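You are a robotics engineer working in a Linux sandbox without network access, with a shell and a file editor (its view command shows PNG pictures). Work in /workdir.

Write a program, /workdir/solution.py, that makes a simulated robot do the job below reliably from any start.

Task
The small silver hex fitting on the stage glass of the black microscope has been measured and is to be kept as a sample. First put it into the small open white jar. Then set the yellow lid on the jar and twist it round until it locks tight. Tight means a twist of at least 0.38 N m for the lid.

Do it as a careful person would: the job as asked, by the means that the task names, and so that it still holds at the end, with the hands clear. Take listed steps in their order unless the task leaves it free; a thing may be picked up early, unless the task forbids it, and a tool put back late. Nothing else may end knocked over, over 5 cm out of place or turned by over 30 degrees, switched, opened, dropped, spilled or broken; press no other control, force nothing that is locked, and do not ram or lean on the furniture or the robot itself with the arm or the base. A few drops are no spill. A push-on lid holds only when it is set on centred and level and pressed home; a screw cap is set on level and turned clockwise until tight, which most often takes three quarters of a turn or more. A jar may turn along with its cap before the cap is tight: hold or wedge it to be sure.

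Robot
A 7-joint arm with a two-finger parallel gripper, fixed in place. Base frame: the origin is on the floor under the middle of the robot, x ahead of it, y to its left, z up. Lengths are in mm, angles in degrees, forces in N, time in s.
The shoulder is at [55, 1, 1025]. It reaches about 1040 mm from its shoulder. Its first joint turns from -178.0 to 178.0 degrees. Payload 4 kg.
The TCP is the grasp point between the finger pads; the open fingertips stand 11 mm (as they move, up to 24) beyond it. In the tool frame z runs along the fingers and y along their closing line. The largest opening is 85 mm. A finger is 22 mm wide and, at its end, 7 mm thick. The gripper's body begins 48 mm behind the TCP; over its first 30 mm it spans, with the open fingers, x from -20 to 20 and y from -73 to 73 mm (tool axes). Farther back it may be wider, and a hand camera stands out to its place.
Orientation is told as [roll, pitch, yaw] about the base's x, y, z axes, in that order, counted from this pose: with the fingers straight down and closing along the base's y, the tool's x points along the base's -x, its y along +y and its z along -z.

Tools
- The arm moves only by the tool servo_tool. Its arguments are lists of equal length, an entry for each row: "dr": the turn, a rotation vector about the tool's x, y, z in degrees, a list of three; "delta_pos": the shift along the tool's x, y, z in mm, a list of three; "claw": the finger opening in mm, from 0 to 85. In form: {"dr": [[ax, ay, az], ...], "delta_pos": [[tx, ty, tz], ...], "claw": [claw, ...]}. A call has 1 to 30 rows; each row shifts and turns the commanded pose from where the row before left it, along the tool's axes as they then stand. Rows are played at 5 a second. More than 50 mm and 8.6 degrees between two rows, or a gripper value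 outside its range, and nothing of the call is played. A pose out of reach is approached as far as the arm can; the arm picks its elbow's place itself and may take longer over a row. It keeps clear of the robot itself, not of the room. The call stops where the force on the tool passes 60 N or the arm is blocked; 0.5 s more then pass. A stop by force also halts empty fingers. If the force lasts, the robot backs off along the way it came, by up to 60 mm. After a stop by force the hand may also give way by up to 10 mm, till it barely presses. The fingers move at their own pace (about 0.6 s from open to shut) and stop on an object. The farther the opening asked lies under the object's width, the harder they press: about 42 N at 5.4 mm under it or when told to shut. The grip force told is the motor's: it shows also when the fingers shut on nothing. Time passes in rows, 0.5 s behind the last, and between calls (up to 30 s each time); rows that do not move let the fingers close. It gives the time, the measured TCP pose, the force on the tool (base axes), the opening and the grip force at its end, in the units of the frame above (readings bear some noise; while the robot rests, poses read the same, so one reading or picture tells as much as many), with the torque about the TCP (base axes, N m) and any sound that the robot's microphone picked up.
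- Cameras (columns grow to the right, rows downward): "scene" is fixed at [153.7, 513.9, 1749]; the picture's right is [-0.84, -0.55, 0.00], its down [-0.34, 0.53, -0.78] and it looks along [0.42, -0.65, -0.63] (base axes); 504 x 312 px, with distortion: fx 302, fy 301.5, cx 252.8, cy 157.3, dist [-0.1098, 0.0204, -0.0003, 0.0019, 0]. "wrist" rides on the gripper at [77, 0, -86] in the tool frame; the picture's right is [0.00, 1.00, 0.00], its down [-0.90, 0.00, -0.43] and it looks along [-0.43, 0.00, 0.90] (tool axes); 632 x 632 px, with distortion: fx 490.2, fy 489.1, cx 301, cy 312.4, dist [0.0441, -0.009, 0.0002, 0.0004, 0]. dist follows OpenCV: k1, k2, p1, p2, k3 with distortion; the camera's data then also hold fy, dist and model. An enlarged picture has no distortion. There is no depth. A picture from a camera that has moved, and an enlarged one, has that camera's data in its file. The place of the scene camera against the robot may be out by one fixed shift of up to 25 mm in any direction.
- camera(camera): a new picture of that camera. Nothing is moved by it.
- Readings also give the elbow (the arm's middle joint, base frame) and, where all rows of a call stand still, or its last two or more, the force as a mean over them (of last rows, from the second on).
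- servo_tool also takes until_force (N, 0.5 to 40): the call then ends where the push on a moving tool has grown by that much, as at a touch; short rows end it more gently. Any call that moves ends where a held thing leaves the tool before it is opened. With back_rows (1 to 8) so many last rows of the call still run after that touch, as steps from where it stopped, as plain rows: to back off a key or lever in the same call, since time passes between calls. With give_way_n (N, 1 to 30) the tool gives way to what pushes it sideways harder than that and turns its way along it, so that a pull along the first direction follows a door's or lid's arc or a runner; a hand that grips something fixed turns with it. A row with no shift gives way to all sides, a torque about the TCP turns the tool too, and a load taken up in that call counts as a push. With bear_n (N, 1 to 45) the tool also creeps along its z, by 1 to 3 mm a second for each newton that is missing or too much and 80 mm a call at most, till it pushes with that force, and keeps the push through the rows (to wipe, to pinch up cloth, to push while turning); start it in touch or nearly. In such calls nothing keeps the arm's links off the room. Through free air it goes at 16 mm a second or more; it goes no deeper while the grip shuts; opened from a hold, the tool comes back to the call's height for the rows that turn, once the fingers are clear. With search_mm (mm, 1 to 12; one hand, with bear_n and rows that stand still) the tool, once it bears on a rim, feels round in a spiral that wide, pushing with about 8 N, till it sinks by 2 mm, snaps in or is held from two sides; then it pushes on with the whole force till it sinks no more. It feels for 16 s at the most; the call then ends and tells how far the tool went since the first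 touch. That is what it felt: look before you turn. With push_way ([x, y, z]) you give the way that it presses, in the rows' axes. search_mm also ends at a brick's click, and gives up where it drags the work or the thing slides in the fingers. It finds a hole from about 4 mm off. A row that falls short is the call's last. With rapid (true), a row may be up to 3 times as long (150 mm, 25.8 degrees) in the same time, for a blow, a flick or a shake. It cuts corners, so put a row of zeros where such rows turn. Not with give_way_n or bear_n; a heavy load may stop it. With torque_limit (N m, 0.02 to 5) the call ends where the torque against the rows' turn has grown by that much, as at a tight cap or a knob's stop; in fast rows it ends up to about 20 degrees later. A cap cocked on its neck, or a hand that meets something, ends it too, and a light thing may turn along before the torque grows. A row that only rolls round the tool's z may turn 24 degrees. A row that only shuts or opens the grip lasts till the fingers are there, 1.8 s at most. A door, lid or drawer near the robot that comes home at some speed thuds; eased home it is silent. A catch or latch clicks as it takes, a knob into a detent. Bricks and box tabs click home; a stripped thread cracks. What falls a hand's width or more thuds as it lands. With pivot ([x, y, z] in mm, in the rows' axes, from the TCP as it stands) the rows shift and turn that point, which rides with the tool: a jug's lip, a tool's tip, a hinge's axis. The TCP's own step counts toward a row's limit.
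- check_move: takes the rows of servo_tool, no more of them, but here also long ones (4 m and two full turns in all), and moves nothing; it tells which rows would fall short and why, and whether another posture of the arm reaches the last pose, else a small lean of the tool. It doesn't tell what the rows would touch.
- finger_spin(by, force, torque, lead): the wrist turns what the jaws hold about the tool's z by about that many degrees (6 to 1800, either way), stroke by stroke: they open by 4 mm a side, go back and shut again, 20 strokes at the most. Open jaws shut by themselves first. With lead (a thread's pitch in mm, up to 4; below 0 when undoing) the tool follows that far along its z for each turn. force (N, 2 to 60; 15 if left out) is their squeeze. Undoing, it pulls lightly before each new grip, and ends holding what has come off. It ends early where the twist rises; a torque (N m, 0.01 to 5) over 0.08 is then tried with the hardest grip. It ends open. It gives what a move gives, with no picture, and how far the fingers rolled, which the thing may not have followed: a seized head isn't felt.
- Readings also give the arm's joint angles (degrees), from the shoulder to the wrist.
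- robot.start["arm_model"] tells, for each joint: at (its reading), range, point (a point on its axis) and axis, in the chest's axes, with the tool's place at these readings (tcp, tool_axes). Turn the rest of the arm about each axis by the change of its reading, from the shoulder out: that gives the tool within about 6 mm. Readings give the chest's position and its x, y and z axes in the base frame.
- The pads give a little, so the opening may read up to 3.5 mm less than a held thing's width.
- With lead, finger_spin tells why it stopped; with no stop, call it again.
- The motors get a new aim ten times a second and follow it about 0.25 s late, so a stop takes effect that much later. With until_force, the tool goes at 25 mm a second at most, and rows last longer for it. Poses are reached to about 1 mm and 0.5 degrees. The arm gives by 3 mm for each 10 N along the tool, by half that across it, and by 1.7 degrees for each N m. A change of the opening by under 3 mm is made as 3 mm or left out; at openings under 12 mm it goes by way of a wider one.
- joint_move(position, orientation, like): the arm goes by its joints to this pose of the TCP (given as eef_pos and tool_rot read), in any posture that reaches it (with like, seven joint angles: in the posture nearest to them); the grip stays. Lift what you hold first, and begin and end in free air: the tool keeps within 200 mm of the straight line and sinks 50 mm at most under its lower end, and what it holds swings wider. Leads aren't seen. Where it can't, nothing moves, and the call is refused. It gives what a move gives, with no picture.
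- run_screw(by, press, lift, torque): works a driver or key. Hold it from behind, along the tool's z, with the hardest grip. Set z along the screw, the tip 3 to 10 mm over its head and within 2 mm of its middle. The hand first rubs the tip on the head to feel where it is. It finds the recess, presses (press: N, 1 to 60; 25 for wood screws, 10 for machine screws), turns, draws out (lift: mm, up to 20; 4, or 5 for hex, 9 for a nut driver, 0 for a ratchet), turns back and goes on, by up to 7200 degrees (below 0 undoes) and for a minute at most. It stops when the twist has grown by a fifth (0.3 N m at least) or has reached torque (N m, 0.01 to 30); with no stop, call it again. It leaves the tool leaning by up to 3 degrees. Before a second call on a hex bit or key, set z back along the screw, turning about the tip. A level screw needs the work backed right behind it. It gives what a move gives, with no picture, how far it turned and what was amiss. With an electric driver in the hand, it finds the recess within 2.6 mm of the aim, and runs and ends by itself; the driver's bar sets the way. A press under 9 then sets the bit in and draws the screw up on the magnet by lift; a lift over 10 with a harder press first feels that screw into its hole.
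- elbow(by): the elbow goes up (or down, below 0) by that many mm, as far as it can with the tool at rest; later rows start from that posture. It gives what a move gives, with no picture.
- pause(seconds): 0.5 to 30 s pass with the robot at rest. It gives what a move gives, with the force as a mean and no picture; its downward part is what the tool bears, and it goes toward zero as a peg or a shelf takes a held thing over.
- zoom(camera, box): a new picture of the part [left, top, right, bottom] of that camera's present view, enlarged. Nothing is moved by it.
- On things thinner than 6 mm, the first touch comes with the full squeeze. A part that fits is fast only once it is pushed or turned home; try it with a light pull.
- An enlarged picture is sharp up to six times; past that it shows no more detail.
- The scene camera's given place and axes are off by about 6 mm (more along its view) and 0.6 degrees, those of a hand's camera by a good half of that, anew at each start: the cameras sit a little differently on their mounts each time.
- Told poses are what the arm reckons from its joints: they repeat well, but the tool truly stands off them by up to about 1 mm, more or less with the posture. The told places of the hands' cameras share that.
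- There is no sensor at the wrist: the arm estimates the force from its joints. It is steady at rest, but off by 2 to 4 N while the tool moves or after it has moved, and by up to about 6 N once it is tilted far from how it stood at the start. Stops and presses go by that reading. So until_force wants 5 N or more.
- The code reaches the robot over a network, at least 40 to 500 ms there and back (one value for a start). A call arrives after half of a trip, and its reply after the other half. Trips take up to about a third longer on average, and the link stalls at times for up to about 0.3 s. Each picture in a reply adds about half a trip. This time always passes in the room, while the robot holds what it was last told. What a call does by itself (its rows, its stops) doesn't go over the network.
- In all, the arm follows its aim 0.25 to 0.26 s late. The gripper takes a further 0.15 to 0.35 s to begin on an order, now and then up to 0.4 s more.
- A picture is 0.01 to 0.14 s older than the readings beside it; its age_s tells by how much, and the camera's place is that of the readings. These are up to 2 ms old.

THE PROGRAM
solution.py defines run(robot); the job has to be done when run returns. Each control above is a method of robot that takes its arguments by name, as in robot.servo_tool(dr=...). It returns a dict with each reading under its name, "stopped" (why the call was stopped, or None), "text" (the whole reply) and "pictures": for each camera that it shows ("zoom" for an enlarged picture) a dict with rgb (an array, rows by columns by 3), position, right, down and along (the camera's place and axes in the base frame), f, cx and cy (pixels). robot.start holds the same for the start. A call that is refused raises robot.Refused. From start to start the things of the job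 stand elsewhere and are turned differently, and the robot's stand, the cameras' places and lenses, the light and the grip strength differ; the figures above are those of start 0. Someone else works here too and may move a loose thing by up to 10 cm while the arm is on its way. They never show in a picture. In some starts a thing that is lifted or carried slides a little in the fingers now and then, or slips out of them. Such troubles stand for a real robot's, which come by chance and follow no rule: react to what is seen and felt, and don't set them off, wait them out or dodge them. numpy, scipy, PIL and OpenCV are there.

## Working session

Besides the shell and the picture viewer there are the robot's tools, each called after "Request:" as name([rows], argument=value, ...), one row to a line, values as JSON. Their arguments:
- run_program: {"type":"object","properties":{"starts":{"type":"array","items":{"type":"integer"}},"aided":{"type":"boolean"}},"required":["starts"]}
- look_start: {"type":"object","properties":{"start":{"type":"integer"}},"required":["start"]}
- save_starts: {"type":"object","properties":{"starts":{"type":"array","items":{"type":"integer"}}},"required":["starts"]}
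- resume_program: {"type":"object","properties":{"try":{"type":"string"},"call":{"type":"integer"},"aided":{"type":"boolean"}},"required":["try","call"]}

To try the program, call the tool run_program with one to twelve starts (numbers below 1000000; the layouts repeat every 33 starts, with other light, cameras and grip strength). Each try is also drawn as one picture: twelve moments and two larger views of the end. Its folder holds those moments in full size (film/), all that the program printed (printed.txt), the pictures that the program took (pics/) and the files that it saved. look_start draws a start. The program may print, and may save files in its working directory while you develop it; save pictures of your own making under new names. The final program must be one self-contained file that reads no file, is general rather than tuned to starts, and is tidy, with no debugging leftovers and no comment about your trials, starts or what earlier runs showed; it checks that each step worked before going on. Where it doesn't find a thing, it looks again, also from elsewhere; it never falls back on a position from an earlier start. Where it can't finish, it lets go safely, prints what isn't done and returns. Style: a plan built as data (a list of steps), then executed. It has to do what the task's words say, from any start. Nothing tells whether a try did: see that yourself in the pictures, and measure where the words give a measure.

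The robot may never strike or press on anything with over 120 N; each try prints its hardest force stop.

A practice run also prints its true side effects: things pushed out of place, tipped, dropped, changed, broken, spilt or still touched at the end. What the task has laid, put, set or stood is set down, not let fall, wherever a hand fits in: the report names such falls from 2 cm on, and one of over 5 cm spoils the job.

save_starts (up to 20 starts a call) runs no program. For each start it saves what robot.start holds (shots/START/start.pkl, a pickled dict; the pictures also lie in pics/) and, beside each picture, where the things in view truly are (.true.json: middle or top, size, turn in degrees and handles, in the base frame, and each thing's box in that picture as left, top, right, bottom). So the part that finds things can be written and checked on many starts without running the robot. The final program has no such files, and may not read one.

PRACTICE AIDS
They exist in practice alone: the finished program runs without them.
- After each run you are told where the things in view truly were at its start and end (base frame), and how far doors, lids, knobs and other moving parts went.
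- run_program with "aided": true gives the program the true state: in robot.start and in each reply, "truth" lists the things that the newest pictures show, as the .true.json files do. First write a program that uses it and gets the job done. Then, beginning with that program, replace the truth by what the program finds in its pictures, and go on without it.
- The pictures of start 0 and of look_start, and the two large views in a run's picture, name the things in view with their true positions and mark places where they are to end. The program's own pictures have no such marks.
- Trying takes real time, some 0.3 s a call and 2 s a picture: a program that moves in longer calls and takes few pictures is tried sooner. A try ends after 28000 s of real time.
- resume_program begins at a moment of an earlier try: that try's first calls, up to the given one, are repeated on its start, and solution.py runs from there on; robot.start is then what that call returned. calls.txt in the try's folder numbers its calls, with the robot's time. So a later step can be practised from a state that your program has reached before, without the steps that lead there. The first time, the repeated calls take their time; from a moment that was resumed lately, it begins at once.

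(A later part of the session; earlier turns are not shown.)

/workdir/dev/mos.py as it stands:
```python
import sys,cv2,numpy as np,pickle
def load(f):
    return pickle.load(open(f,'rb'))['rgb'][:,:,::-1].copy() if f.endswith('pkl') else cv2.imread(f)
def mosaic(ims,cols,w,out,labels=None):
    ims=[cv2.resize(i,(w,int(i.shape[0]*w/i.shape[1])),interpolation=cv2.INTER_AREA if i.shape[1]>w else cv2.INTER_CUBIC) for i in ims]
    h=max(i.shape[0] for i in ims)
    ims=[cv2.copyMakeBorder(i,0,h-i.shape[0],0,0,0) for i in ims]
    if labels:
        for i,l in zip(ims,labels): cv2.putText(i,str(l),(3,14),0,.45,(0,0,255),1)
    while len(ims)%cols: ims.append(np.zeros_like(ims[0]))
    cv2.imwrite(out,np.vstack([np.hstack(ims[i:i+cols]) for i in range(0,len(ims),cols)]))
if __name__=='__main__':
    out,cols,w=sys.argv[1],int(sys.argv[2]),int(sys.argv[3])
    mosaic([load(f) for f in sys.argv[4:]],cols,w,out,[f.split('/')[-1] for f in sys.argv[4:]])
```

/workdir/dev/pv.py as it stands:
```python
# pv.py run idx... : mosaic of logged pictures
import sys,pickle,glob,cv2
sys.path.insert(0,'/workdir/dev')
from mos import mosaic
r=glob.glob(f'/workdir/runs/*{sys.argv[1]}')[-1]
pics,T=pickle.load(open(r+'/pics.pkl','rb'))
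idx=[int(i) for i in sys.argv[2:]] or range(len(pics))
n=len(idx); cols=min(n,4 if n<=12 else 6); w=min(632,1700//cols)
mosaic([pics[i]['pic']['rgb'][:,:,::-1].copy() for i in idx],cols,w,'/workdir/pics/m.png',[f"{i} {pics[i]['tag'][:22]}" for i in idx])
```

Request:
run_program(starts=[62,63,64,65,66,67], aided=true)

```text
start 62: the program ran to its end; ended at 536 s after 254 calls; force stops 1, the hardest at 60 N; side effects: none; picture: runs/087_start62/film.png
truly, at the start (base frame, mm): hex fitting middle [768.0, 40.0, 1155.0], turned 116.0 degrees; yellow-lidded specimen jar middle [578.0, 225.0, 943.0], turned 66.0 degrees; measuring microscope lamp dial middle [552.0, 0.0, 978.0], turned to 180.0 degrees (shut 0.0, open 180.0); measuring microscope front feed screw middle [662.0, -134.0, 1062.0], turned to 0.0 degrees (shut -3600.0, open 3600.0); measuring microscope stage middle [736.0, 28.0, 1114.0], slid to 0.0 (shut -20.0, open 20.0); measuring microscope cross slide middle [735.0, 27.0, 1062.0], slid to 0.0 (shut -20.0, open 20.0); lid middle [332.0, 163.0, 921.0], turned -45.0 degrees; measuring microscope head middle [767.0, 60.0, 1423.0], slid to 10.0 (shut 0.0, open 40.0)
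truly, at the end (base frame, mm): yellow-lidded specimen jar middle [578.0, 226.0, 943.0], turned 130.0 degrees; lid middle [578.0, 226.0, 968.0], turned 122.0 degrees; instrument case middle [636.0, 353.0, 944.0], turned -45.0 degrees; measuring microscope cross slide middle [735.0, 27.0, 1062.0], slid to 0.0 (shut -20.0, open 20.0); measuring microscope stage middle [736.0, 28.0, 1114.0], slid to 0.0 (shut -20.0, open 20.0); instrument case middle [460.0, 460.0, 927.0], turned -48.0 degrees; micrometer case middle [262.0, 375.0, 926.0], turned -45.0 degrees; measuring microscope front feed screw middle [662.0, -134.0, 1062.0], turned to 0.0 degrees (shut -3600.0, open 3600.0); measuring microscope head middle [767.0, 60.0, 1423.0], slid to 10.0 (shut 0.0, open 40.0)
truly, parts that move: measuring microscope lamp dial turns from 0 (shut) to 180 (open) degrees: 180 at the start, 179.2 to 180 on the way, 179.2 at the end; measuring microscope front feed screw turns from -3600 (shut) to 3600 (open) degrees: 0 at the start, 0 to 0 on the way, 0 at the end; measuring microscope stage slides from -20 (shut) to 20 (open) mm: 0 at the start, 0 to 0 on the way, 0 at the end; measuring microscope cross slide slides from -20 (shut) to 20 (open) mm: 0 at the start, 0 to 0 on the way, 0 at the end; measuring microscope head slides from 0 (shut) to 40 (open) mm: 10 at the start, 10 to 10 on the way, 10 at the end; measuring microscope side feed screw turns from -3600 (shut) to 3600 (open) degrees: 0 at the start, 0 to 0 on the way, 0 at the end; fourth counter unit shallow drawer slides from 0 (shut) to 394 (open) mm: 0 at the start, 0 to 0 on the way, 0 at the end

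start 63: the program ran to its end; ended at 344 s after 195 calls; force stops 0; side effects: none; picture: runs/087_start63/film.png
truly, at the start (base frame, mm): hex fitting middle [704.0, -258.0, 1155.0], turned 63.0 degrees; yellow-lidded specimen jar middle [536.0, -32.0, 943.0], turned 72.0 degrees; measuring microscope lamp dial middle [541.0, -140.0, 978.0], turned to 180.0 degrees (shut 0.0, open 180.0); measuring microscope front feed screw middle [524.0, -313.0, 1062.0], turned to 0.0 degrees (shut -3600.0, open 3600.0); lid middle [560.0, 170.0, 921.0], turned -90.0 degrees; measuring microscope stage middle [690.0, -251.0, 1114.0], slid to 0.0 (shut -20.0, open 20.0); measuring microscope cross slide middle [689.0, -250.0, 1062.0], slid to 0.0 (shut -20.0, open 20.0)
truly, at the end (base frame, mm): yellow-lidded specimen jar middle [538.0, -29.0, 943.0], turned 71.0 degrees; lid middle [538.0, -29.0, 968.0], turned 74.0 degrees; measuring microscope lamp dial middle [541.0, -140.0, 978.0], turned to 180.0 degrees (shut 0.0, open 180.0); measuring microscope cross slide middle [689.0, -250.0, 1062.0], slid to 0.0 (shut -20.0, open 20.0); measuring microscope stage middle [690.0, -251.0, 1114.0], slid to 0.0 (shut -20.0, open 20.0); measuring microscope front feed screw middle [524.0, -313.0, 1062.0], turned to 0.0 degrees (shut -3600.0, open 3600.0); instrument case middle [910.0, 90.0, 944.0], turned -90.0 degrees; micrometer case middle [660.0, 370.0, 926.0], turned -90.0 degrees
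truly, parts that move: measuring microscope lamp dial turns from 0 (shut) to 180 (open) degrees: 180 at the start, 180 to 180 on the way, 180 at the end; measuring microscope front feed screw turns from -3600 (shut) to 3600 (open) degrees: 0 at the start, 0 to 0 on the way, 0 at the end; measuring microscope stage slides from -20 (shut) to 20 (open) mm: 0 at the start, 0 to 0 on the way, 0 at the end; measuring microscope cross slide slides from -20 (shut) to 20 (open) mm: 0 at the start, 0 to 0 on the way, 0 at the end; measuring microscope head slides from 0 (shut) to 40 (open) mm: 10 at the start, 10 to 10 on the way, 10 at the end; third counter unit shallow drawer slides from 0 (shut) to 394 (open) mm: 0 at the start, 0 to 0 on the way, 0 at the end; measuring microscope side feed screw turns from -3600 (shut) to 3600 (open) degrees: 0 at the start, 0 to 0 on the way, 0 at the end; fourth counter unit shallow drawer slides from 0 (shut) to 394 (open) mm: 0 at the start, 0 to 0 on the way, 0 at the end

start 64: the program ran to its end; ended at 638 s after 316 calls; force stops 0; side effects: specimen jar yellow was pushed out of place; picture: runs/087_start64/film.png
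truly, at the start (base frame, mm): hex fitting middle [620.0, -166.0, 1155.0], turned -71.0 degrees; yellow-lidded specimen jar middle [469.0, 227.0, 943.0], turned 124.0 degrees; measuring microscope lamp dial middle [491.0, -90.0, 978.0], turned to 180.0 degrees (shut 0.0, open 180.0); measuring microscope stage middle [640.0, -201.0, 1114.0], slid to 0.0 (shut -20.0, open 20.0); measuring microscope front feed screw middle [474.0, -263.0, 1062.0], turned to 0.0 degrees (shut -3600.0, open 3600.0); measuring microscope cross slide middle [639.0, -200.0, 1062.0], slid to 0.0 (shut -20.0, open 20.0); measuring microscope head middle [685.0, -200.0, 1423.0], slid to 10.0 (shut 0.0, open 40.0)
truly, at the end (base frame, mm): yellow-lidded specimen jar middle [519.0, 218.0, 943.0], turned -102.0 degrees; lid middle [519.0, 218.0, 968.0], turned 149.0 degrees; instrument case middle [800.0, 245.0, 944.0], turned -90.0 degrees; micrometer case middle [550.0, 525.0, 926.0], turned -90.0 degrees; measuring microscope cross slide middle [639.0, -200.0, 1062.0], slid to 0.0 (shut -20.0, open 20.0); measuring microscope stage middle [640.0, -201.0, 1114.0], slid to 0.0 (shut -20.0, open 20.0)
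truly, parts that move: measuring microscope lamp dial turns from 0 (shut) to 180 (open) degrees: 180 at the start, 180 to 180 on the way, 180 at the end; measuring microscope stage slides from -20 (shut) to 20 (open) mm: 0 at the start, 0 to 0 on the way, 0 at the end; measuring microscope front feed screw turns from -3600 (shut) to 3600 (open) degrees: 0 at the start, 0 to 0 on the way, 0 at the end; measuring microscope cross slide slides from -20 (shut) to 20 (open) mm: 0 at the start, 0 to 0 on the way, 0 at the end; measuring microscope head slides from 0 (shut) to 40 (open) mm: 10 at the start, 10 to 10 on the way, 10 at the end; third counter unit shallow drawer slides from 0 (shut) to 394 (open) mm: 0 at the start, 0 to 0 on the way, 0 at the end; measuring microscope side feed screw turns from -3600 (shut) to 3600 (open) degrees: 0 at the start, 0 to 0 on the way, 0 at the end; fourth counter unit shallow drawer slides from 0 (shut) to 394 (open) mm: 0 at the start, 0 to 0 on the way, 0 at the end

start 65: the program ran to its end; ended at 446 s after 248 calls; force stops 0; side effects: none; picture: runs/087_start65/film.png
truly, at the start (base frame, mm): hex fitting middle [642.0, -228.0, 1155.0], turned -146.0 degrees; yellow-lidded specimen jar middle [475.0, 354.0, 943.0], turned -39.0 degrees; measuring microscope lamp dial middle [541.0, -140.0, 978.0], turned to 180.0 degrees (shut 0.0, open 180.0); lid middle [500.0, 234.0, 921.0], turned -90.0 degrees; measuring microscope stage middle [690.0, -251.0, 1114.0], slid to 0.0 (shut -20.0, open 20.0); measuring microscope cross slide middle [689.0, -250.0, 1062.0], slid to 0.0 (shut -20.0, open 20.0)
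truly, at the end (base frame, mm): yellow-lidded specimen jar middle [470.0, 287.0, 943.0], turned 68.0 degrees; lid middle [470.0, 287.0, 968.0], turned -129.0 degrees; outside micrometer middle [600.0, 429.0, 935.0], turned -90.0 degrees; micrometer case middle [600.0, 434.0, 926.0], turned -90.0 degrees; third counter unit shallow drawer middle [630.0, 105.0, 766.0], slid to 0.0 (shut 0.0, open 394.0); instrument case middle [800.0, 354.0, 927.0], turned -93.0 degrees; digital indicator data button middle [741.0, 575.0, 1069.0], slid to -0.0 (shut 0.0, open 3.0); instrument case middle [850.0, 154.0, 944.0], turned -90.0 degrees
truly, parts that move: measuring microscope lamp dial turns from 0 (shut) to 180 (open) degrees: 180 at the start, 180 to 180 on the way, 180 at the end; measuring microscope stage slides from -20 (shut) to 20 (open) mm: 0 at the start, 0 to 0 on the way, 0 at the end; measuring microscope cross slide slides from -20 (shut) to 20 (open) mm: 0 at the start, 0 to 0 on the way, 0 at the end; measuring microscope head slides from 0 (shut) to 40 (open) mm: 10 at the start, 10 to 10 on the way, 10 at the end; measuring microscope front feed screw turns from -3600 (shut) to 3600 (open) degrees: 0 at the start, 0 to 0 on the way, 0 at the end; third counter unit shallow drawer slides from 0 (shut) to 394 (open) mm: 0 at the start, 0 to 0 on the way, 0 at the end; digital indicator data button slides from 0 (shut) to 3 (open) mm: -0 at the start, -0 to -0 on the way, -0 at the end; digital indicator power button slides from 0 (shut) to 3 (open) mm: -0 at the start, -0 to -0 on the way, -0 at the end

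start 66: the program ran to its end; ended at 394 s after 206 calls; force stops 0; side effects: none; picture: runs/087_start66/film.png
truly, at the start (base frame, mm): hex fitting middle [668.0, -235.0, 1155.0], turned 179.0 degrees; yellow-lidded specimen jar middle [479.0, 144.0, 943.0], turned 160.0 degrees; measuring microscope lamp dial middle [541.0, -90.0, 978.0], turned to 180.0 degrees (shut 0.0, open 180.0); lid middle [550.0, 220.0, 921.0], turned -90.0 degrees; measuring microscope front feed screw middle [524.0, -263.0, 1062.0], turned to 0.0 degrees (shut -3600.0, open 3600.0); measuring microscope stage middle [690.0, -201.0, 1114.0], slid to 0.0 (shut -20.0, open 20.0); measuring microscope cross slide middle [689.0, -200.0, 1062.0], slid to 0.0 (shut -20.0, open 20.0)
truly, at the end (base frame, mm): yellow-lidded specimen jar middle [480.0, 143.0, 943.0], turned -78.0 degrees; lid middle [480.0, 143.0, 968.0], turned -157.0 degrees; measuring microscope lamp dial middle [541.0, -90.0, 978.0], turned to 180.0 degrees (shut 0.0, open 180.0); third counter unit shallow drawer middle [630.0, 155.0, 766.0], slid to 0.0 (shut 0.0, open 394.0); measuring microscope front feed screw middle [524.0, -263.0, 1062.0], turned to 0.0 degrees (shut -3600.0, open 3600.0); micrometer case middle [650.0, 420.0, 926.0], turned -90.0 degrees; measuring microscope cross slide middle [689.0, -200.0, 1062.0], slid to 0.0 (shut -20.0, open 20.0); outside micrometer middle [650.0, 415.0, 935.0], turned -90.0 degrees; measuring microscope stage middle [690.0, -201.0, 1114.0], slid to 0.0 (shut -20.0, open 20.0)
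truly, parts that move: measuring microscope lamp dial turns from 0 (shut) to 180 (open) degrees: 180 at the start, 180 to 180 on the way, 180 at the end; measuring microscope front feed screw turns from -3600 (shut) to 3600 (open) degrees: 0 at the start, 0 to 0 on the way, 0 at the end; measuring microscope stage slides from -20 (shut) to 20 (open) mm: 0 at the start, 0 to 0 on the way, 0 at the end; measuring microscope cross slide slides from -20 (shut) to 20 (open) mm: 0 at the start, 0 to 0 on the way, 0 at the end; measuring microscope head slides from 0 (shut) to 40 (open) mm: 10 at the start, 10 to 10 on the way, 10 at the end; third counter unit shallow drawer slides from 0 (shut) to 394 (open) mm: 0 at the start, 0 to 0 on the way, 0 at the end; measuring microscope focus screw turns from 0 (shut) to 1440 (open) degrees: 360 at the start, 360 to 360 on the way, 360 at the end; measuring microscope side feed screw turns from -3600 (shut) to 3600 (open) degrees: 0 at the start, 0 to 0 on the way, 0 at the end

start 67: the program ran to its end; ended at 415 s after 238 calls; force stops 0; side effects: none; picture: runs/087_start67/film.png
truly, at the start (base frame, mm): hex fitting middle [609.0, 312.0, 1155.0], turned 68.0 degrees; yellow-lidded specimen jar middle [350.0, 303.0, 943.0], turned -173.0 degrees; measuring microscope front feed screw middle [556.0, 114.0, 1062.0], turned to 0.0 degrees (shut -3600.0, open 3600.0); measuring microscope lamp dial middle [446.0, 248.0, 978.0], turned to 180.0 degrees (shut 0.0, open 180.0); measuring microscope stage middle [630.0, 275.0, 1114.0], slid to 0.0 (shut -20.0, open 20.0); measuring microscope cross slide middle [629.0, 275.0, 1062.0], slid to 0.0 (shut -20.0, open 20.0); measuring microscope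 side feed screw middle [819.0, 89.0, 1124.0], turned to 0.0 degrees (shut -3600.0, open 3600.0); measuring microscope power button middle [795.0, -39.0, 955.0], slid to -0.0 (shut 0.0, open 3.0); measuring microscope head middle [661.0, 307.0, 1423.0], slid to 10.0 (shut 0.0, open 40.0); fourth counter unit shallow drawer middle [664.0, 155.0, 765.0], slid to 0.0 (shut 0.0, open 394.0)
truly, at the end (base frame, mm): yellow-lidded specimen jar middle [349.0, 307.0, 943.0], turned -40.0 degrees; lid middle [349.0, 307.0, 968.0], turned -163.0 degrees; measuring microscope lamp dial middle [446.0, 248.0, 978.0], turned to 176.1 degrees (shut 0.0, open 180.0); measuring microscope front feed screw middle [556.0, 114.0, 1062.0], turned to 0.0 degrees (shut -3600.0, open 3600.0); measuring microscope cross slide middle [629.0, 275.0, 1062.0], slid to 0.0 (shut -20.0, open 20.0); measuring microscope stage middle [630.0, 275.0, 1114.0], slid to 0.0 (shut -20.0, open 20.0); third counter unit shallow drawer middle [336.0, 485.0, 766.0], slid to 0.0 (shut 0.0, open 394.0); instrument case middle [476.0, 603.0, 944.0], turned -45.0 degrees
truly, parts that move: measuring microscope front feed screw turns from -3600 (shut) to 3600 (open) degrees: 0 at the start, 0 to 0 on the way, 0 at the end; measuring microscope lamp dial turns from 0 (shut) to 180 (open) degrees: 180 at the start, 176.1 to 180 on the way, 176.1 at the end; measuring microscope stage slides from -20 (shut) to 20 (open) mm: 0 at the start, 0 to 0 on the way, 0 at the end; measuring microscope cross slide slides from -20 (shut) to 20 (open) mm: 0 at the start, 0 to 0 on the way, 0 at the end; measuring microscope side feed screw turns from -3600 (shut) to 3600 (open) degrees: 0 at the start, 0 to 0 on the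 way, 0 at the end; measuring microscope power button slides from 0 (shut) to 3 (open) mm: -0 at the start, -0 to -0 on the way, -0 at the end; measuring microscope head slides from 0 (shut) to 40 (open) mm: 10 at the start, 10 to 10 on the way, 10 at the end; fourth counter unit shallow drawer slides from 0 (shut) to 394 (open) mm: 0 at the start, 0 to 0 on the way, 0 at the end
```

```bash
cd /workdir && python dev/sum.py 087; python dev/tw.py 087 | cut -c1-150; cat /tmp/mock2.txt
```

```text
087_start62 fsmftfftptsrwtttttB grip 35 fill 0.02,0.15 REL 6 -8 +14 DONE | take the fitting:  (stopped in row 3: the held thing left the tool) | T 0.36 N m. | twist the lid tight: the push on the lid's edge grew too hard | T 0.47 N m. | T 0.50 N m. | T 0.46 N m.
087_start63 fsmftptsrwtttB grip 34 fill 0.16 REL 18 3 +15 DONE | T 0.54 N m. | T 0.46 N m. | T 0.59 N m.
087_start64 fsftftfftpfftpfftfftpfftsrwfwtttB grip 25 fill 0.02,0.02,0.02,0.02,0.02,0.14 REL -95 -109 +14 DONE | take the fitting: the fitting is not as it was | take the fitting:  (stopped in row 3: the held thing left the tool) | put the fitting into the jar:  (stopped in row 6: the held thing left the tool) | put the fitting into the jar:  (stopped in row 20: the held thing left the tool) | take the fitting:  (stopped in row 3: the held thing left the tool) | put the fitting into the jar: the jar is not where it was | wedge the jar:  (stopped in row 11: the held thing left the tool) | T 0.47 N m. | T 0.50 N m. | T 0.52 N m.
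087_start65 fsfmfmftpfftftsrwttttB grip 28 fill 0.2 REL 176 163 +13 DONE | make room round the jar: the fingers did not shut on the jar | put the fitting into the jar: the jar is not where it was | take the lid: the lid is not where it was | T 0.39 N m. | T 0.54 N m. | T 0.50 N m. | T 0.53 N m.
087_start66 fsmftftptsrwtttB grip 26 fill 0.02,0.26 REL -64 -79 +15 DONE | take the fitting: the fitting is not as it was | T 0.49 N m. | T 0.55 N m. | T 0.59 N m.
087_start67 fsmftfftpfftsrwtttB grip 24 fill 0.02,0.13 REL -111 -123 +12 DONE | take the fitting:  (stopped in row 3: the held thing left the tool) | put the fitting into the jar: the jar is not where it was | T 0.46 N m. | T 0.55 N m. | T 0.50 N m.
087_start62 z [994.6] err [0.3 0.4] REL [7, -7] moved [ 2. -4.] sink 1.5
     T 3 8 15 19 36 36 | s -3 -3 -3 -3 2 9
087_start62 z [995.0] err [-0.5  1. ] REL [-7] moved [0. 0.] sink 1.4
     T 4 7 14 17 | s -2 -2 -3 -4
087_start62 z [994.6] err [-0.6  0.4] REL [-8, -7] moved [ 1. -1.] sink 1.2
     T 4 10 16 19 40 47 | s -3 -4 -5 -5 -4 2
087_start62 z [994.3] err [-0.7  0.2] REL [-7, -8] moved [-2.  1.] sink 1.2
     T 3 7 13 24 43 50 | s -2 -3 -3 -3 -1 5
087_start62 z [994.5] err [ 0.  -0.2] REL [-8, -8] moved [ 0. -0.] sink 0.9
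     T 4 10 18 21 37 46 | s -2 -2 -2 -2 2 5
087_start63 z [994.4] err [-1.9  1.6] REL [18, 5] moved [ 1. -0.] sink 1.4
     T 13 25 30 33 54 47 | s -2 -2 -2 -2 2 10
087_start63 z [994.8] err [-0.5  0.9] REL [5, 3] moved [-1. -0.] sink 1.4
     T 6 19 30 29 43 46 | s -2 -1 -0 1 5 12
087_start63 z [994.3] err [-0.3  1.4] REL [3, 3] moved [ 1. -2.] sink 1.2
     T 14 23 29 24 48 59 | s -2 -1 -0 1 4 7
087_start64 z [995.1] err [0.3 1.6] REL [-95, -109] moved [-3. -3.] sink 1.8
     T 12 21 30 32 47 25 | s -2 -1 -0 -0 5 18
087_start64 z [994.2] err [-0.5  0.7] REL [-109, -109] moved [ 3. -0.] sink 1.4
     T 8 20 32 32 50 46 | s -1 -1 -1 -1 2 13
087_start64 z [994.2] err [-0.7  1.6] REL [-109, -109] moved [0. 1.] sink 1.3
     T 11 22 30 32 52 46 | s -2 -2 -2 -2 1 11
087_start65 z [994.8] err [-0.5  0.9] REL [176, 165] moved [ 0. -0.] sink 1.4
     T 10 17 29 29 39 | s -2 -1 1 1 10
087_start65 z [995.2] err [0.1 0.8] REL [165, 163] moved [-1.  2.] sink 1.2
     T 11 20 30 30 54 53 | s -2 -2 -2 -2 0 6
087_start65 z [995.1] err [0.3 0.9] REL [163, 163] moved [-0.  1.] sink 1.4
     T 12 23 32 33 43 50 | s -2 -1 -1 -0 6 8
087_start65 z [994.8] err [0.3 0.3] REL [163, 162] moved [-3. -1.] sink 1.4
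     T 9 22 29 29 50 53 | s -2 -2 -2 -2 0 10
087_start66 z [994.7] err [-0.6  0.8] REL [-63, -77] moved [-5. -2.] sink 1.0
     T 12 24 34 34 49 48 | s -2 -1 -1 -1 4 11
087_start66 z [994.5] err [-1.2  0.2] REL [-77, -77] moved [5. 1.] sink 1.7
     T 3 15 28 36 56 54 | s 0 1 1 1 3 12
087_start66 z [994.2] err [-0.8  0.6] REL [-77, -78] moved [-1.  3.] sink 1.3
     T 9 21 32 34 57 59 | s -2 -1 -0 -0 2 8
087_start67 z [994.2] err [-1.3 -0.2] REL [-111, -123] moved [ 1. -2.] sink 2.1
     T 16 23 33 32 46 44 | s -1 -1 0 1 6 11
087_start67 z [993.7] err [-1.1 -0.9] REL [-123, -124] moved [-1.  1.] sink 1.4
     T 12 24 30 31 54 55 | s -2 -2 -2 -3 -1 6
087_start67 z [994.0] err [-1.5 -1.1] REL [-124, -123] moved [0. 0.] sink 1.4
     T 7 23 29 31 46 50 | s -2 -1 -1 -0 6 8
0/102 ok n175 26s off0 hand(0, 'put_aside') link(42, 'take')  drop -203,58,914 t99 h-51 1x put the fitting into the jar: the arm did not get there (left the tool)
22/102 ok n149 18s off10 hand(3, 'lower_jar') link(40, 'survey_counter') ['carry_jar']  
2 bad of 33
```

```bash
cd /workdir && grep -E "^STEP|PIC|^[a-z][a-z ]*: |find_jar|find_lid" runs/087_start64/log.txt | sed -E 's/ +/ /g' | cut -c1-150 | head -120
```

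```text
STEP find the microscope call 0
4 PIC 0 find_microscope<action | fit[620, -166, 1155]y-71t0 jar[469, 227, 943]y124t0
7 PIC 1 find_microscope<action | fit[620, -166, 1155]y-71t0 jar[469, 227, 943]y124t0
STEP survey the counter call 7
10 PIC 2 survey_counter<action | fit[620, -166, 1155]y-71t0 jar[469, 227, 943]y124t0 lid[450, 325, 921]y-90t0
13 PIC 3 survey_counter<action | fit[620, -166, 1155]y-71t0 jar[469, 227, 943]y124t0 lid[450, 325, 921]y-90t0
16 PIC 4 survey_counter<action | fit[620, -166, 1155]y-71t0 jar[469, 227, 943]y124t0 lid[450, 325, 921]y-90t0
19 PIC 5 survey_counter<action | fit[620, -166, 1155]y-71t0 jar[469, 227, 943]y124t0 lid[450, 325, 921]y-90t0
22 PIC 6 survey_counter<action | fit[620, -166, 1155]y-71t0 jar[469, 227, 943]y124t0 lid[450, 325, 921]y-90t0
 find_lid None [0.4, 0.37] 0.1s
 find_jar [468.4 227.8 972. ] [0.79] 0.8s
 find_lid [448.7 325.2 921.5] [0.7, 0.48] 0.1s
STEP find the fitting call 22
26 PIC 7 seek<locate_fitting<action | fit[620, -166, 1155]y-71t0 jar[469, 227, 943]y124t0
STEP take the fitting call 26
30 PIC 8 grasp_fitting<take_fitting<action | fit[616, -252, 1155]y-55t0 jar[469, 227, 943]y124t0
take the fitting: the fitting is not as it was
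STEP find the fitting call 31
36 PIC 9 look_down_on_jar<locate_fitting<action | fit[616, -252, 1155]y-55t0 jar[469, 227, 943]y124t0 lid[450, 325, 921]y-90t0
 find_jar [467.4 227.4 972. ] [0.79] 0.1s
41 PIC 10 seek<locate_fitting<action | fit[616, -252, 1155]y-55t0 jar[469, 227, 943]y124t0
STEP take the fitting call 41
47 PIC 11 grasp_fitting<take_fitting<action | fit[616, -252, 1155]y-55t0 jar[469, 227, 943]y124t0
take the fitting: the arm did not get there (stopped in row 3: the held thing left the tool; the commanded pose is now the measured one)
STEP find the jar call 53
58 PIC 12 seek<locate_jar<action | fit[576, -248, 1155]y-36t0 jar[469, 227, 943]y124t0 lid[450, 325, 921]y-90t0
 find_jar [468.3 227.8 972. ] [0.79] 0.4s
STEP find the fitting call 58
62 PIC 13 look_down_on_jar<locate_fitting<action | fit[576, -248, 1155]y-36t0 jar[469, 227, 943]y124t0 lid[450, 325, 921]y-90t0
 find_jar [467.2 227.6 972. ] [0.79] 0.1s
67 PIC 14 seek<locate_fitting<action | fit[576, -248, 1155]y-36t0 jar[469, 227, 943]y124t0
STEP take the fitting call 67
75 PIC 15 grasp_fitting<take_fitting<action | fit[576, -248, 1155]y-36t0 jar[469, 227, 943]y124t0
STEP put the fitting into the jar call 80
put the fitting into the jar: the arm did not get there (stopped in row 6: the held thing left the tool; the commanded pose is now the measured one)
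STEP find the jar call 82
87 PIC 16 seek<locate_jar<action | fit[581, -131, 1155]y-22t0 jar[469, 227, 943]y124t0 lid[450, 325, 921]y-90t0
 find_jar [467.9 227.6 972. ] [0.8] 0.6s
STEP find the fitting call 87
91 PIC 17 look_down_on_jar<locate_fitting<action | fit[581, -131, 1155]y-22t0 jar[469, 227, 943]y124t0 lid[450, 325, 921]y-90t0
 find_jar [467.7 227.8 972. ] [0.79] 0.1s
95 PIC 18 seek<locate_fitting<action | fit[581, -131, 1155]y-22t0 jar[469, 227, 943]y124t0 lid[450, 325, 921]y-90t0
STEP take the fitting call 95
99 PIC 19 grasp_fitting<take_fitting<action | fit[581, -131, 1155]y-22t0 jar[469, 227, 943]y124t0
STEP put the fitting into the jar call 104
put the fitting into the jar: the arm did not get there (stopped in row 20: the held thing left the tool; the commanded pose is now the measured one)
STEP find the jar call 106
110 PIC 20 seek<locate_jar<action | fit[534, 121, 926]y163t99 jar[469, 227, 943]y124t0 lid[450, 325, 921]y-90t0
 find_jar [468. 228.1 972. ] [0.8] 0.5s
STEP find the fitting call 110
114 PIC 21 look_down_on_jar<locate_fitting<action | fit[534, 121, 926]y163t99 jar[469, 227, 943]y124t0 lid[450, 325, 921]y-90t0
 find_jar [467.6 227.4 972. ] [0.79] 0.1s
118 PIC 22 seek<locate_fitting<action | fit[534, 121, 926]y163t99 jar[469, 227, 943]y124t0 lid[450, 325, 921]y-90t0
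STEP take the fitting call 118
122 PIC 23 grasp_fitting<take_fitting<action | fit[534, 121, 926]y163t99 jar[469, 227, 943]y124t0 lid[450, 325, 921]y-90t0
take the fitting: the arm did not get there (stopped in row 3: the held thing left the tool; the commanded pose is now the measured one)
STEP find the jar call 129
133 PIC 24 seek<locate_jar<action | fit[538, 82, 926]y92t99 jar[469, 227, 943]y124t0 lid[450, 325, 921]y-90t0
 find_jar [467.3 227.5 972. ] [0.79] 0.5s
STEP find the fitting call 133
137 PIC 25 look_down_on_jar<locate_fitting<action | fit[538, 82, 926]y92t99 jar[469, 227, 943]y124t0 lid[450, 325, 921]y-90t0
 find_jar [467.8 227.6 972. ] [0.79] 0.1s
141 PIC 26 seek<locate_fitting<action | fit[538, 82, 926]y92t99 jar[469, 227, 943]y124t0 lid[450, 325, 921]y-90t0
STEP take the fitting call 141
145 PIC 27 grasp_fitting<take_fitting<action | fit[538, 82, 926]y92t99 jar[469, 227, 943]y124t0 lid[450, 325, 921]y-90t0
STEP put the fitting into the jar call 150
154 PIC 28 bottle_fitting<action | fit[444, 140, 1010]y-14t1 jar[469, 227, 943]y124t0 lid[450, 325, 921]y-90t0
 find_jar [468. 228. 972.] [0.79] 0.1s
157 PIC 29 bottle_fitting<action | fit[468, 228, 1000]y-14t1 jar[469, 227, 943]y124t0 lid[450, 325, 921]y-90t0
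165 PIC 30 look_down_on_jar<bottle_fitting<action | fit[517, 222, 933]y-1t0 jar[511, 219, 943]y121t0 lid[450, 325, 921]y-90t0
 find_jar None [0.16] 0.1s
put the fitting into the jar: the jar is not where it was
STEP find the jar call 166
170 PIC 31 seek<locate_jar<action | fit[517, 222, 933]y-1t0 jar[511, 219, 943]y121t0 lid[450, 325, 921]y-90t0
 find_jar [509.6 219.8 972. ] [0.8] 0.6s
STEP find the fitting call 170
174 PIC 32 look_down_on_jar<locate_fitting<action | fit[517, 222, 933]y-1t0 jar[511, 219, 943]y121t0 lid[450, 325, 921]y-90t0
 find_jar [509.3 219.7 972. ] [0.79] 0.1s
STEP take the lid call 174
178 PIC 33 take_lid<action | fit[517, 222, 933]y-1t0 jar[511, 219, 943]y121t0 lid[450, 325, 921]y-90t0
 find_lid [448.2 324.2 921.5] [0.78, 0.57] 0.0s
STEP set the lid on the jar call 182
185 PIC 34 set_lid_on<action | fit[517, 222, 933]y-1t0 jar[511, 219, 943]y121t0 lid[476, 191, 1016]y-90t0 REL 149
 find_jar [509.5 219.8 972. ] [0.79] 0.1s
STEP run the lid down its thread call 187
STEP wedge the jar call 207
211 PIC 35 carry_jar<wedge_jar<action | fit[511, 214, 933]y-156t0 jar[517, 219, 943]y-35t0 lid[517, 219, 968]y-130t0 REL -95
 find_lid [516. 219.4 968.5] [0.8, 0.66] 0.0s
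214 PIC 36 carry_jar<wedge_jar<action | fit[511, 214, 933]y-156t0 jar[517, 219, 943]y-35t0 lid[517, 219, 968]y-130t0 REL -95
 find_lid [515.7 219.2 968.5] [0.8, 0.67] 0.0s
wedge the jar: the arm did not get there (stopped in row 11: the held thing left the tool; the commanded pose is now the measured one)
STEP find the jar call 220
224 PIC 37 seek<locate_jar<action | fit[442, 98, 933]y-173t1 jar[451, 99, 943]y-48t1 lid[451, 99, 968]y-144t1 REL -96
 find_lid [450.3 99.3 968.5] [0.8, 0.64] 0.0s
STEP wedge the jar call 224
228 PIC 38 carry_jar<wedge_jar<action | fit[442, 98, 933]y-173t1 jar[451, 99, 943]y-48t1 lid[451, 99, 968]y-144t1 REL -96
 find_lid [450.3 99.4 968.5] [0.8, 0.66] 0.0s
231 PIC 39 carry_jar<wedge_jar<action | fit[442, 98, 933]y-173t1 jar[451, 99, 943]y-48t1 lid[451, 99, 968]y-144t1 REL -96
 find_lid [450.1 99.6 968.5] [0.8, 0.67] 0.0s
243 PIC 40 set_jar_down<wedge_jar<action | fit[467, -144, 933]y127t0 jar[473, -151, 943]y-108t0 lid[473, -151, 968]y157t0 REL -95
 find_lid [ 473.4 -149.9 968.5] [0.79, 0.62] 0.0s
STEP twist the lid tight call 244
248 PIC 41 tighten_lid<action | fit[467, -144, 933]y127t0 jar[473, -151, 943]y-108t0 lid[473, -151, 968]y157t0 REL -95
 find_lid [ 473.8 -149.9 968.5] [0.8, 0.54] 0.0s
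264 PIC 42 tighten_lid<action | fit[465, -146, 933]y122t0 jar[471, -153, 943]y-113t0 lid[471, -153, 968]y138t0 REL -109
 find_lid [ 471.1 -152.6 968.5] [0.8, 0.56] 0.0s
STEP twist the lid tight call 264
267 PIC 43 tighten_lid<action | fit[465, -146, 933]y122t0 jar[471, -153, 943]y-113t0 lid[471, -153, 968]y138t0 REL -109
 find_lid [ 471. -152.8 968.5] [0.8, 0.54] 0.0s
282 PIC 44 tighten_lid<action | fit[473, -144, 933]y97t0 jar[474, -154, 943]y-138t0 lid[474, -154, 968]y113t0 REL -109
 find_lid [ 474.2 -152.9 968.5] [0.8, 0.53] 0.0s
STEP twist the lid tight call 282
285 PIC 45 tighten_lid<action | fit[473, -144, 933]y97t0 jar[474, -154, 943]y-138t0 lid[474, -154, 968]y113t0 REL -109
 find_lid [ 473.8 -152.9 968.5] [0.8, 0.51] 0.0s
300 PIC 46 tighten_lid<action | fit[476, -143, 933]y79t0 jar[474, -153, 943]y-155t0 lid[474, -153, 968]y96t0 REL -109
 find_lid [ 473.8 -151.6 968.5] [0.8, 0.51] 0.0s
STEP put the jar back call 300
303 PIC 47 carry_jar<move_jar<put_jar_back<action | fit[476, -143, 933]y79t0 jar[474, -153, 943]y-155t0 lid[474, -153, 968]y96t0 REL -109
 find_lid [ 473.9 -151.8 968.5] [0.8, 0.59] 0.0s
306 PIC 48 carry_jar<move_jar<put_jar_back<action | fit[476, -143, 933]y79t0 jar[474, -153, 943]y-155t0 lid[474, -153, 968]y96t0 REL -109
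```

```bash
cd /workdir && awk '/^150 /,/^167 /' runs/087_start64/log.txt | sed -E 's/ +/ /g' | cut -c1-230; python dev/pv.py 087_start64 28 29 30
```

```text
150 t326 servo move<grasp_fitting<take_fitting [496.9 79.7 991.3] h-175.7 t24.9 r-0.2 F [-0.5 -1.3 1. ] Tz 0.02 g 20.3 25.0 q [ 8 7 -6 116 8 33 165] 
STEP put the fitting into the jar call 150
151 t334 servo move<go<bottle_fitting [ 497.4 114.3 1053.8] h35.1 t42.6 r-6.2 F [-2. -1.2 -0.6] Tz 0.02 g 20.3 24.8 q [ 12 2 18 120 -53 40 75] 
152 t336 servo move<go<bottle_fitting [ 439.6 123.2 1027.4] h74.4 t74.1 r-0.1 F [-1.6 -0.6 0. ] Tz -0.25 g 20.3 24.8 q [-20 29 11 125 -72 87 156] 
153 t338 servo rest<bottle_fitting<action [ 439.6 123.3 1027.6] h74.4 t74.0 r-0.1 F [-1.7 -0.7 0.1] Tz -0.24 g 20.3 24.7 q [-20 29 11 125 -72 86 156] 
154 PIC 28 bottle_fitting<action | fit[444, 140, 1010]y-14t1 jar[469, 227, 943]y124t0 lid[450, 325, 921]y-90t0
 find_jar [468. 228. 972.] [0.79] 0.1s
155 t340 servo move<settle<bottle_fitting [ 463.8 212. 1018.2] h74.4 t73.5 r-0.3 F [-2.2 -0.1 -0.6] Tz -0.39 g 20.3 25.1 q [ -9 29 5 127 -86 77 155] 
156 t341 servo rest<bottle_fitting<action [ 463.6 212.2 1018. ] h74.4 t73.5 r-0.3 F [-2.2 0. -0.9] Tz -0.42 g 20.3 25.0 q [ -9 29 5 127 -86 77 155] 
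157 PIC 29 bottle_fitting<action | fit[468, 228, 1000]y-14t1 jar[469, 227, 943]y124t0 lid[450, 325, 921]y-90t0
 jar_shows True [0.76] 0.0s
158 t344 servo feel<bottle_fitting<action [ 463.6 211.7 1002.7] h74.4 t73.5 r-0.3 F [-1.7 -1.6 -0.1] Tz -0.09 g 20.3 25.1 q [ -9 31 5 128 -87 76 158] 
159 t345 servo grip<bottle_fitting<action [ 463.7 211.7 1002.9] h74.4 t73.5 r-0.3 F [-1.7 -1.6 0.7] Tz -0.08 g 32.4 0.1 q [ -9 31 5 128 -87 76 158] 
160 t347 servo move<bottle_fitting<action [ 463.3 211.7 1073.3] h74.4 t73.5 r-0.3 F [-2. -0.3 0.4] Tz -0.45 g 32.4 0.0 q [ -9 21 5 124 -83 77 143] 
161 t349 servo grip<look_down_on_jar<bottle_fitting [ 463.4 211.6 1073.1] h74.4 t73.5 r-0.3 F [-2. -0.3 0.5] Tz -0.44 g 62.5 0.0 q [ -9 21 5 124 -83 77 143] 
162 t357 joint swing<swing_to<go [ 428.5 205.7 1099.9] h29.3 t0.3 r0.2 F [-0.2 -0.4 1.3] Tz -0.15 g 62.5 0.0 q [29 15 0 79 0 86 0] 
163 t359 joint swing<swing_to<go [ 429.1 206.1 1030.2] h29.3 t0.1 r0.1 F [ 1.1 -0.6 1.7] Tz -0.03 g 62.5 0.2 q [29 17 -1 90 0 74 0] 
164 t360 servo rest<look_down_on_jar<bottle_fitting [ 429. 206.1 1029.7] h29.3 t0.1 r0.1 F [ 1.2 -0.7 1.2] Tz 0.04 g 62.5 0.1 q [29 17 -1 90 0 74 0] 
165 PIC 30 look_down_on_jar<bottle_fitting<action | fit[517, 222, 933]y-1t0 jar[511, 219, 943]y121t0 lid[450, 325, 921]y-90t0
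 find_jar None [0.16] 0.1s
put the fitting into the jar: the jar is not where it was
166 t362 servo recover [ 429. 206.1 1029.7] h29.3 t0.1 r0.1 F [ 1. -0.6 1.2] Tz 0.02 g 62.5 0.1 q [29 17 -1 90 0 74 0] 
STEP find the jar call 166
167 t364 servo grip<seek<locate_jar [ 429. 206.1 1029.7] h29.3 t0.1 r0.1 F [ 1. -0.6 1. ] Tz 0.03 g 85.1 0.0 q [29 17 -1 90 0 74 0] 
```

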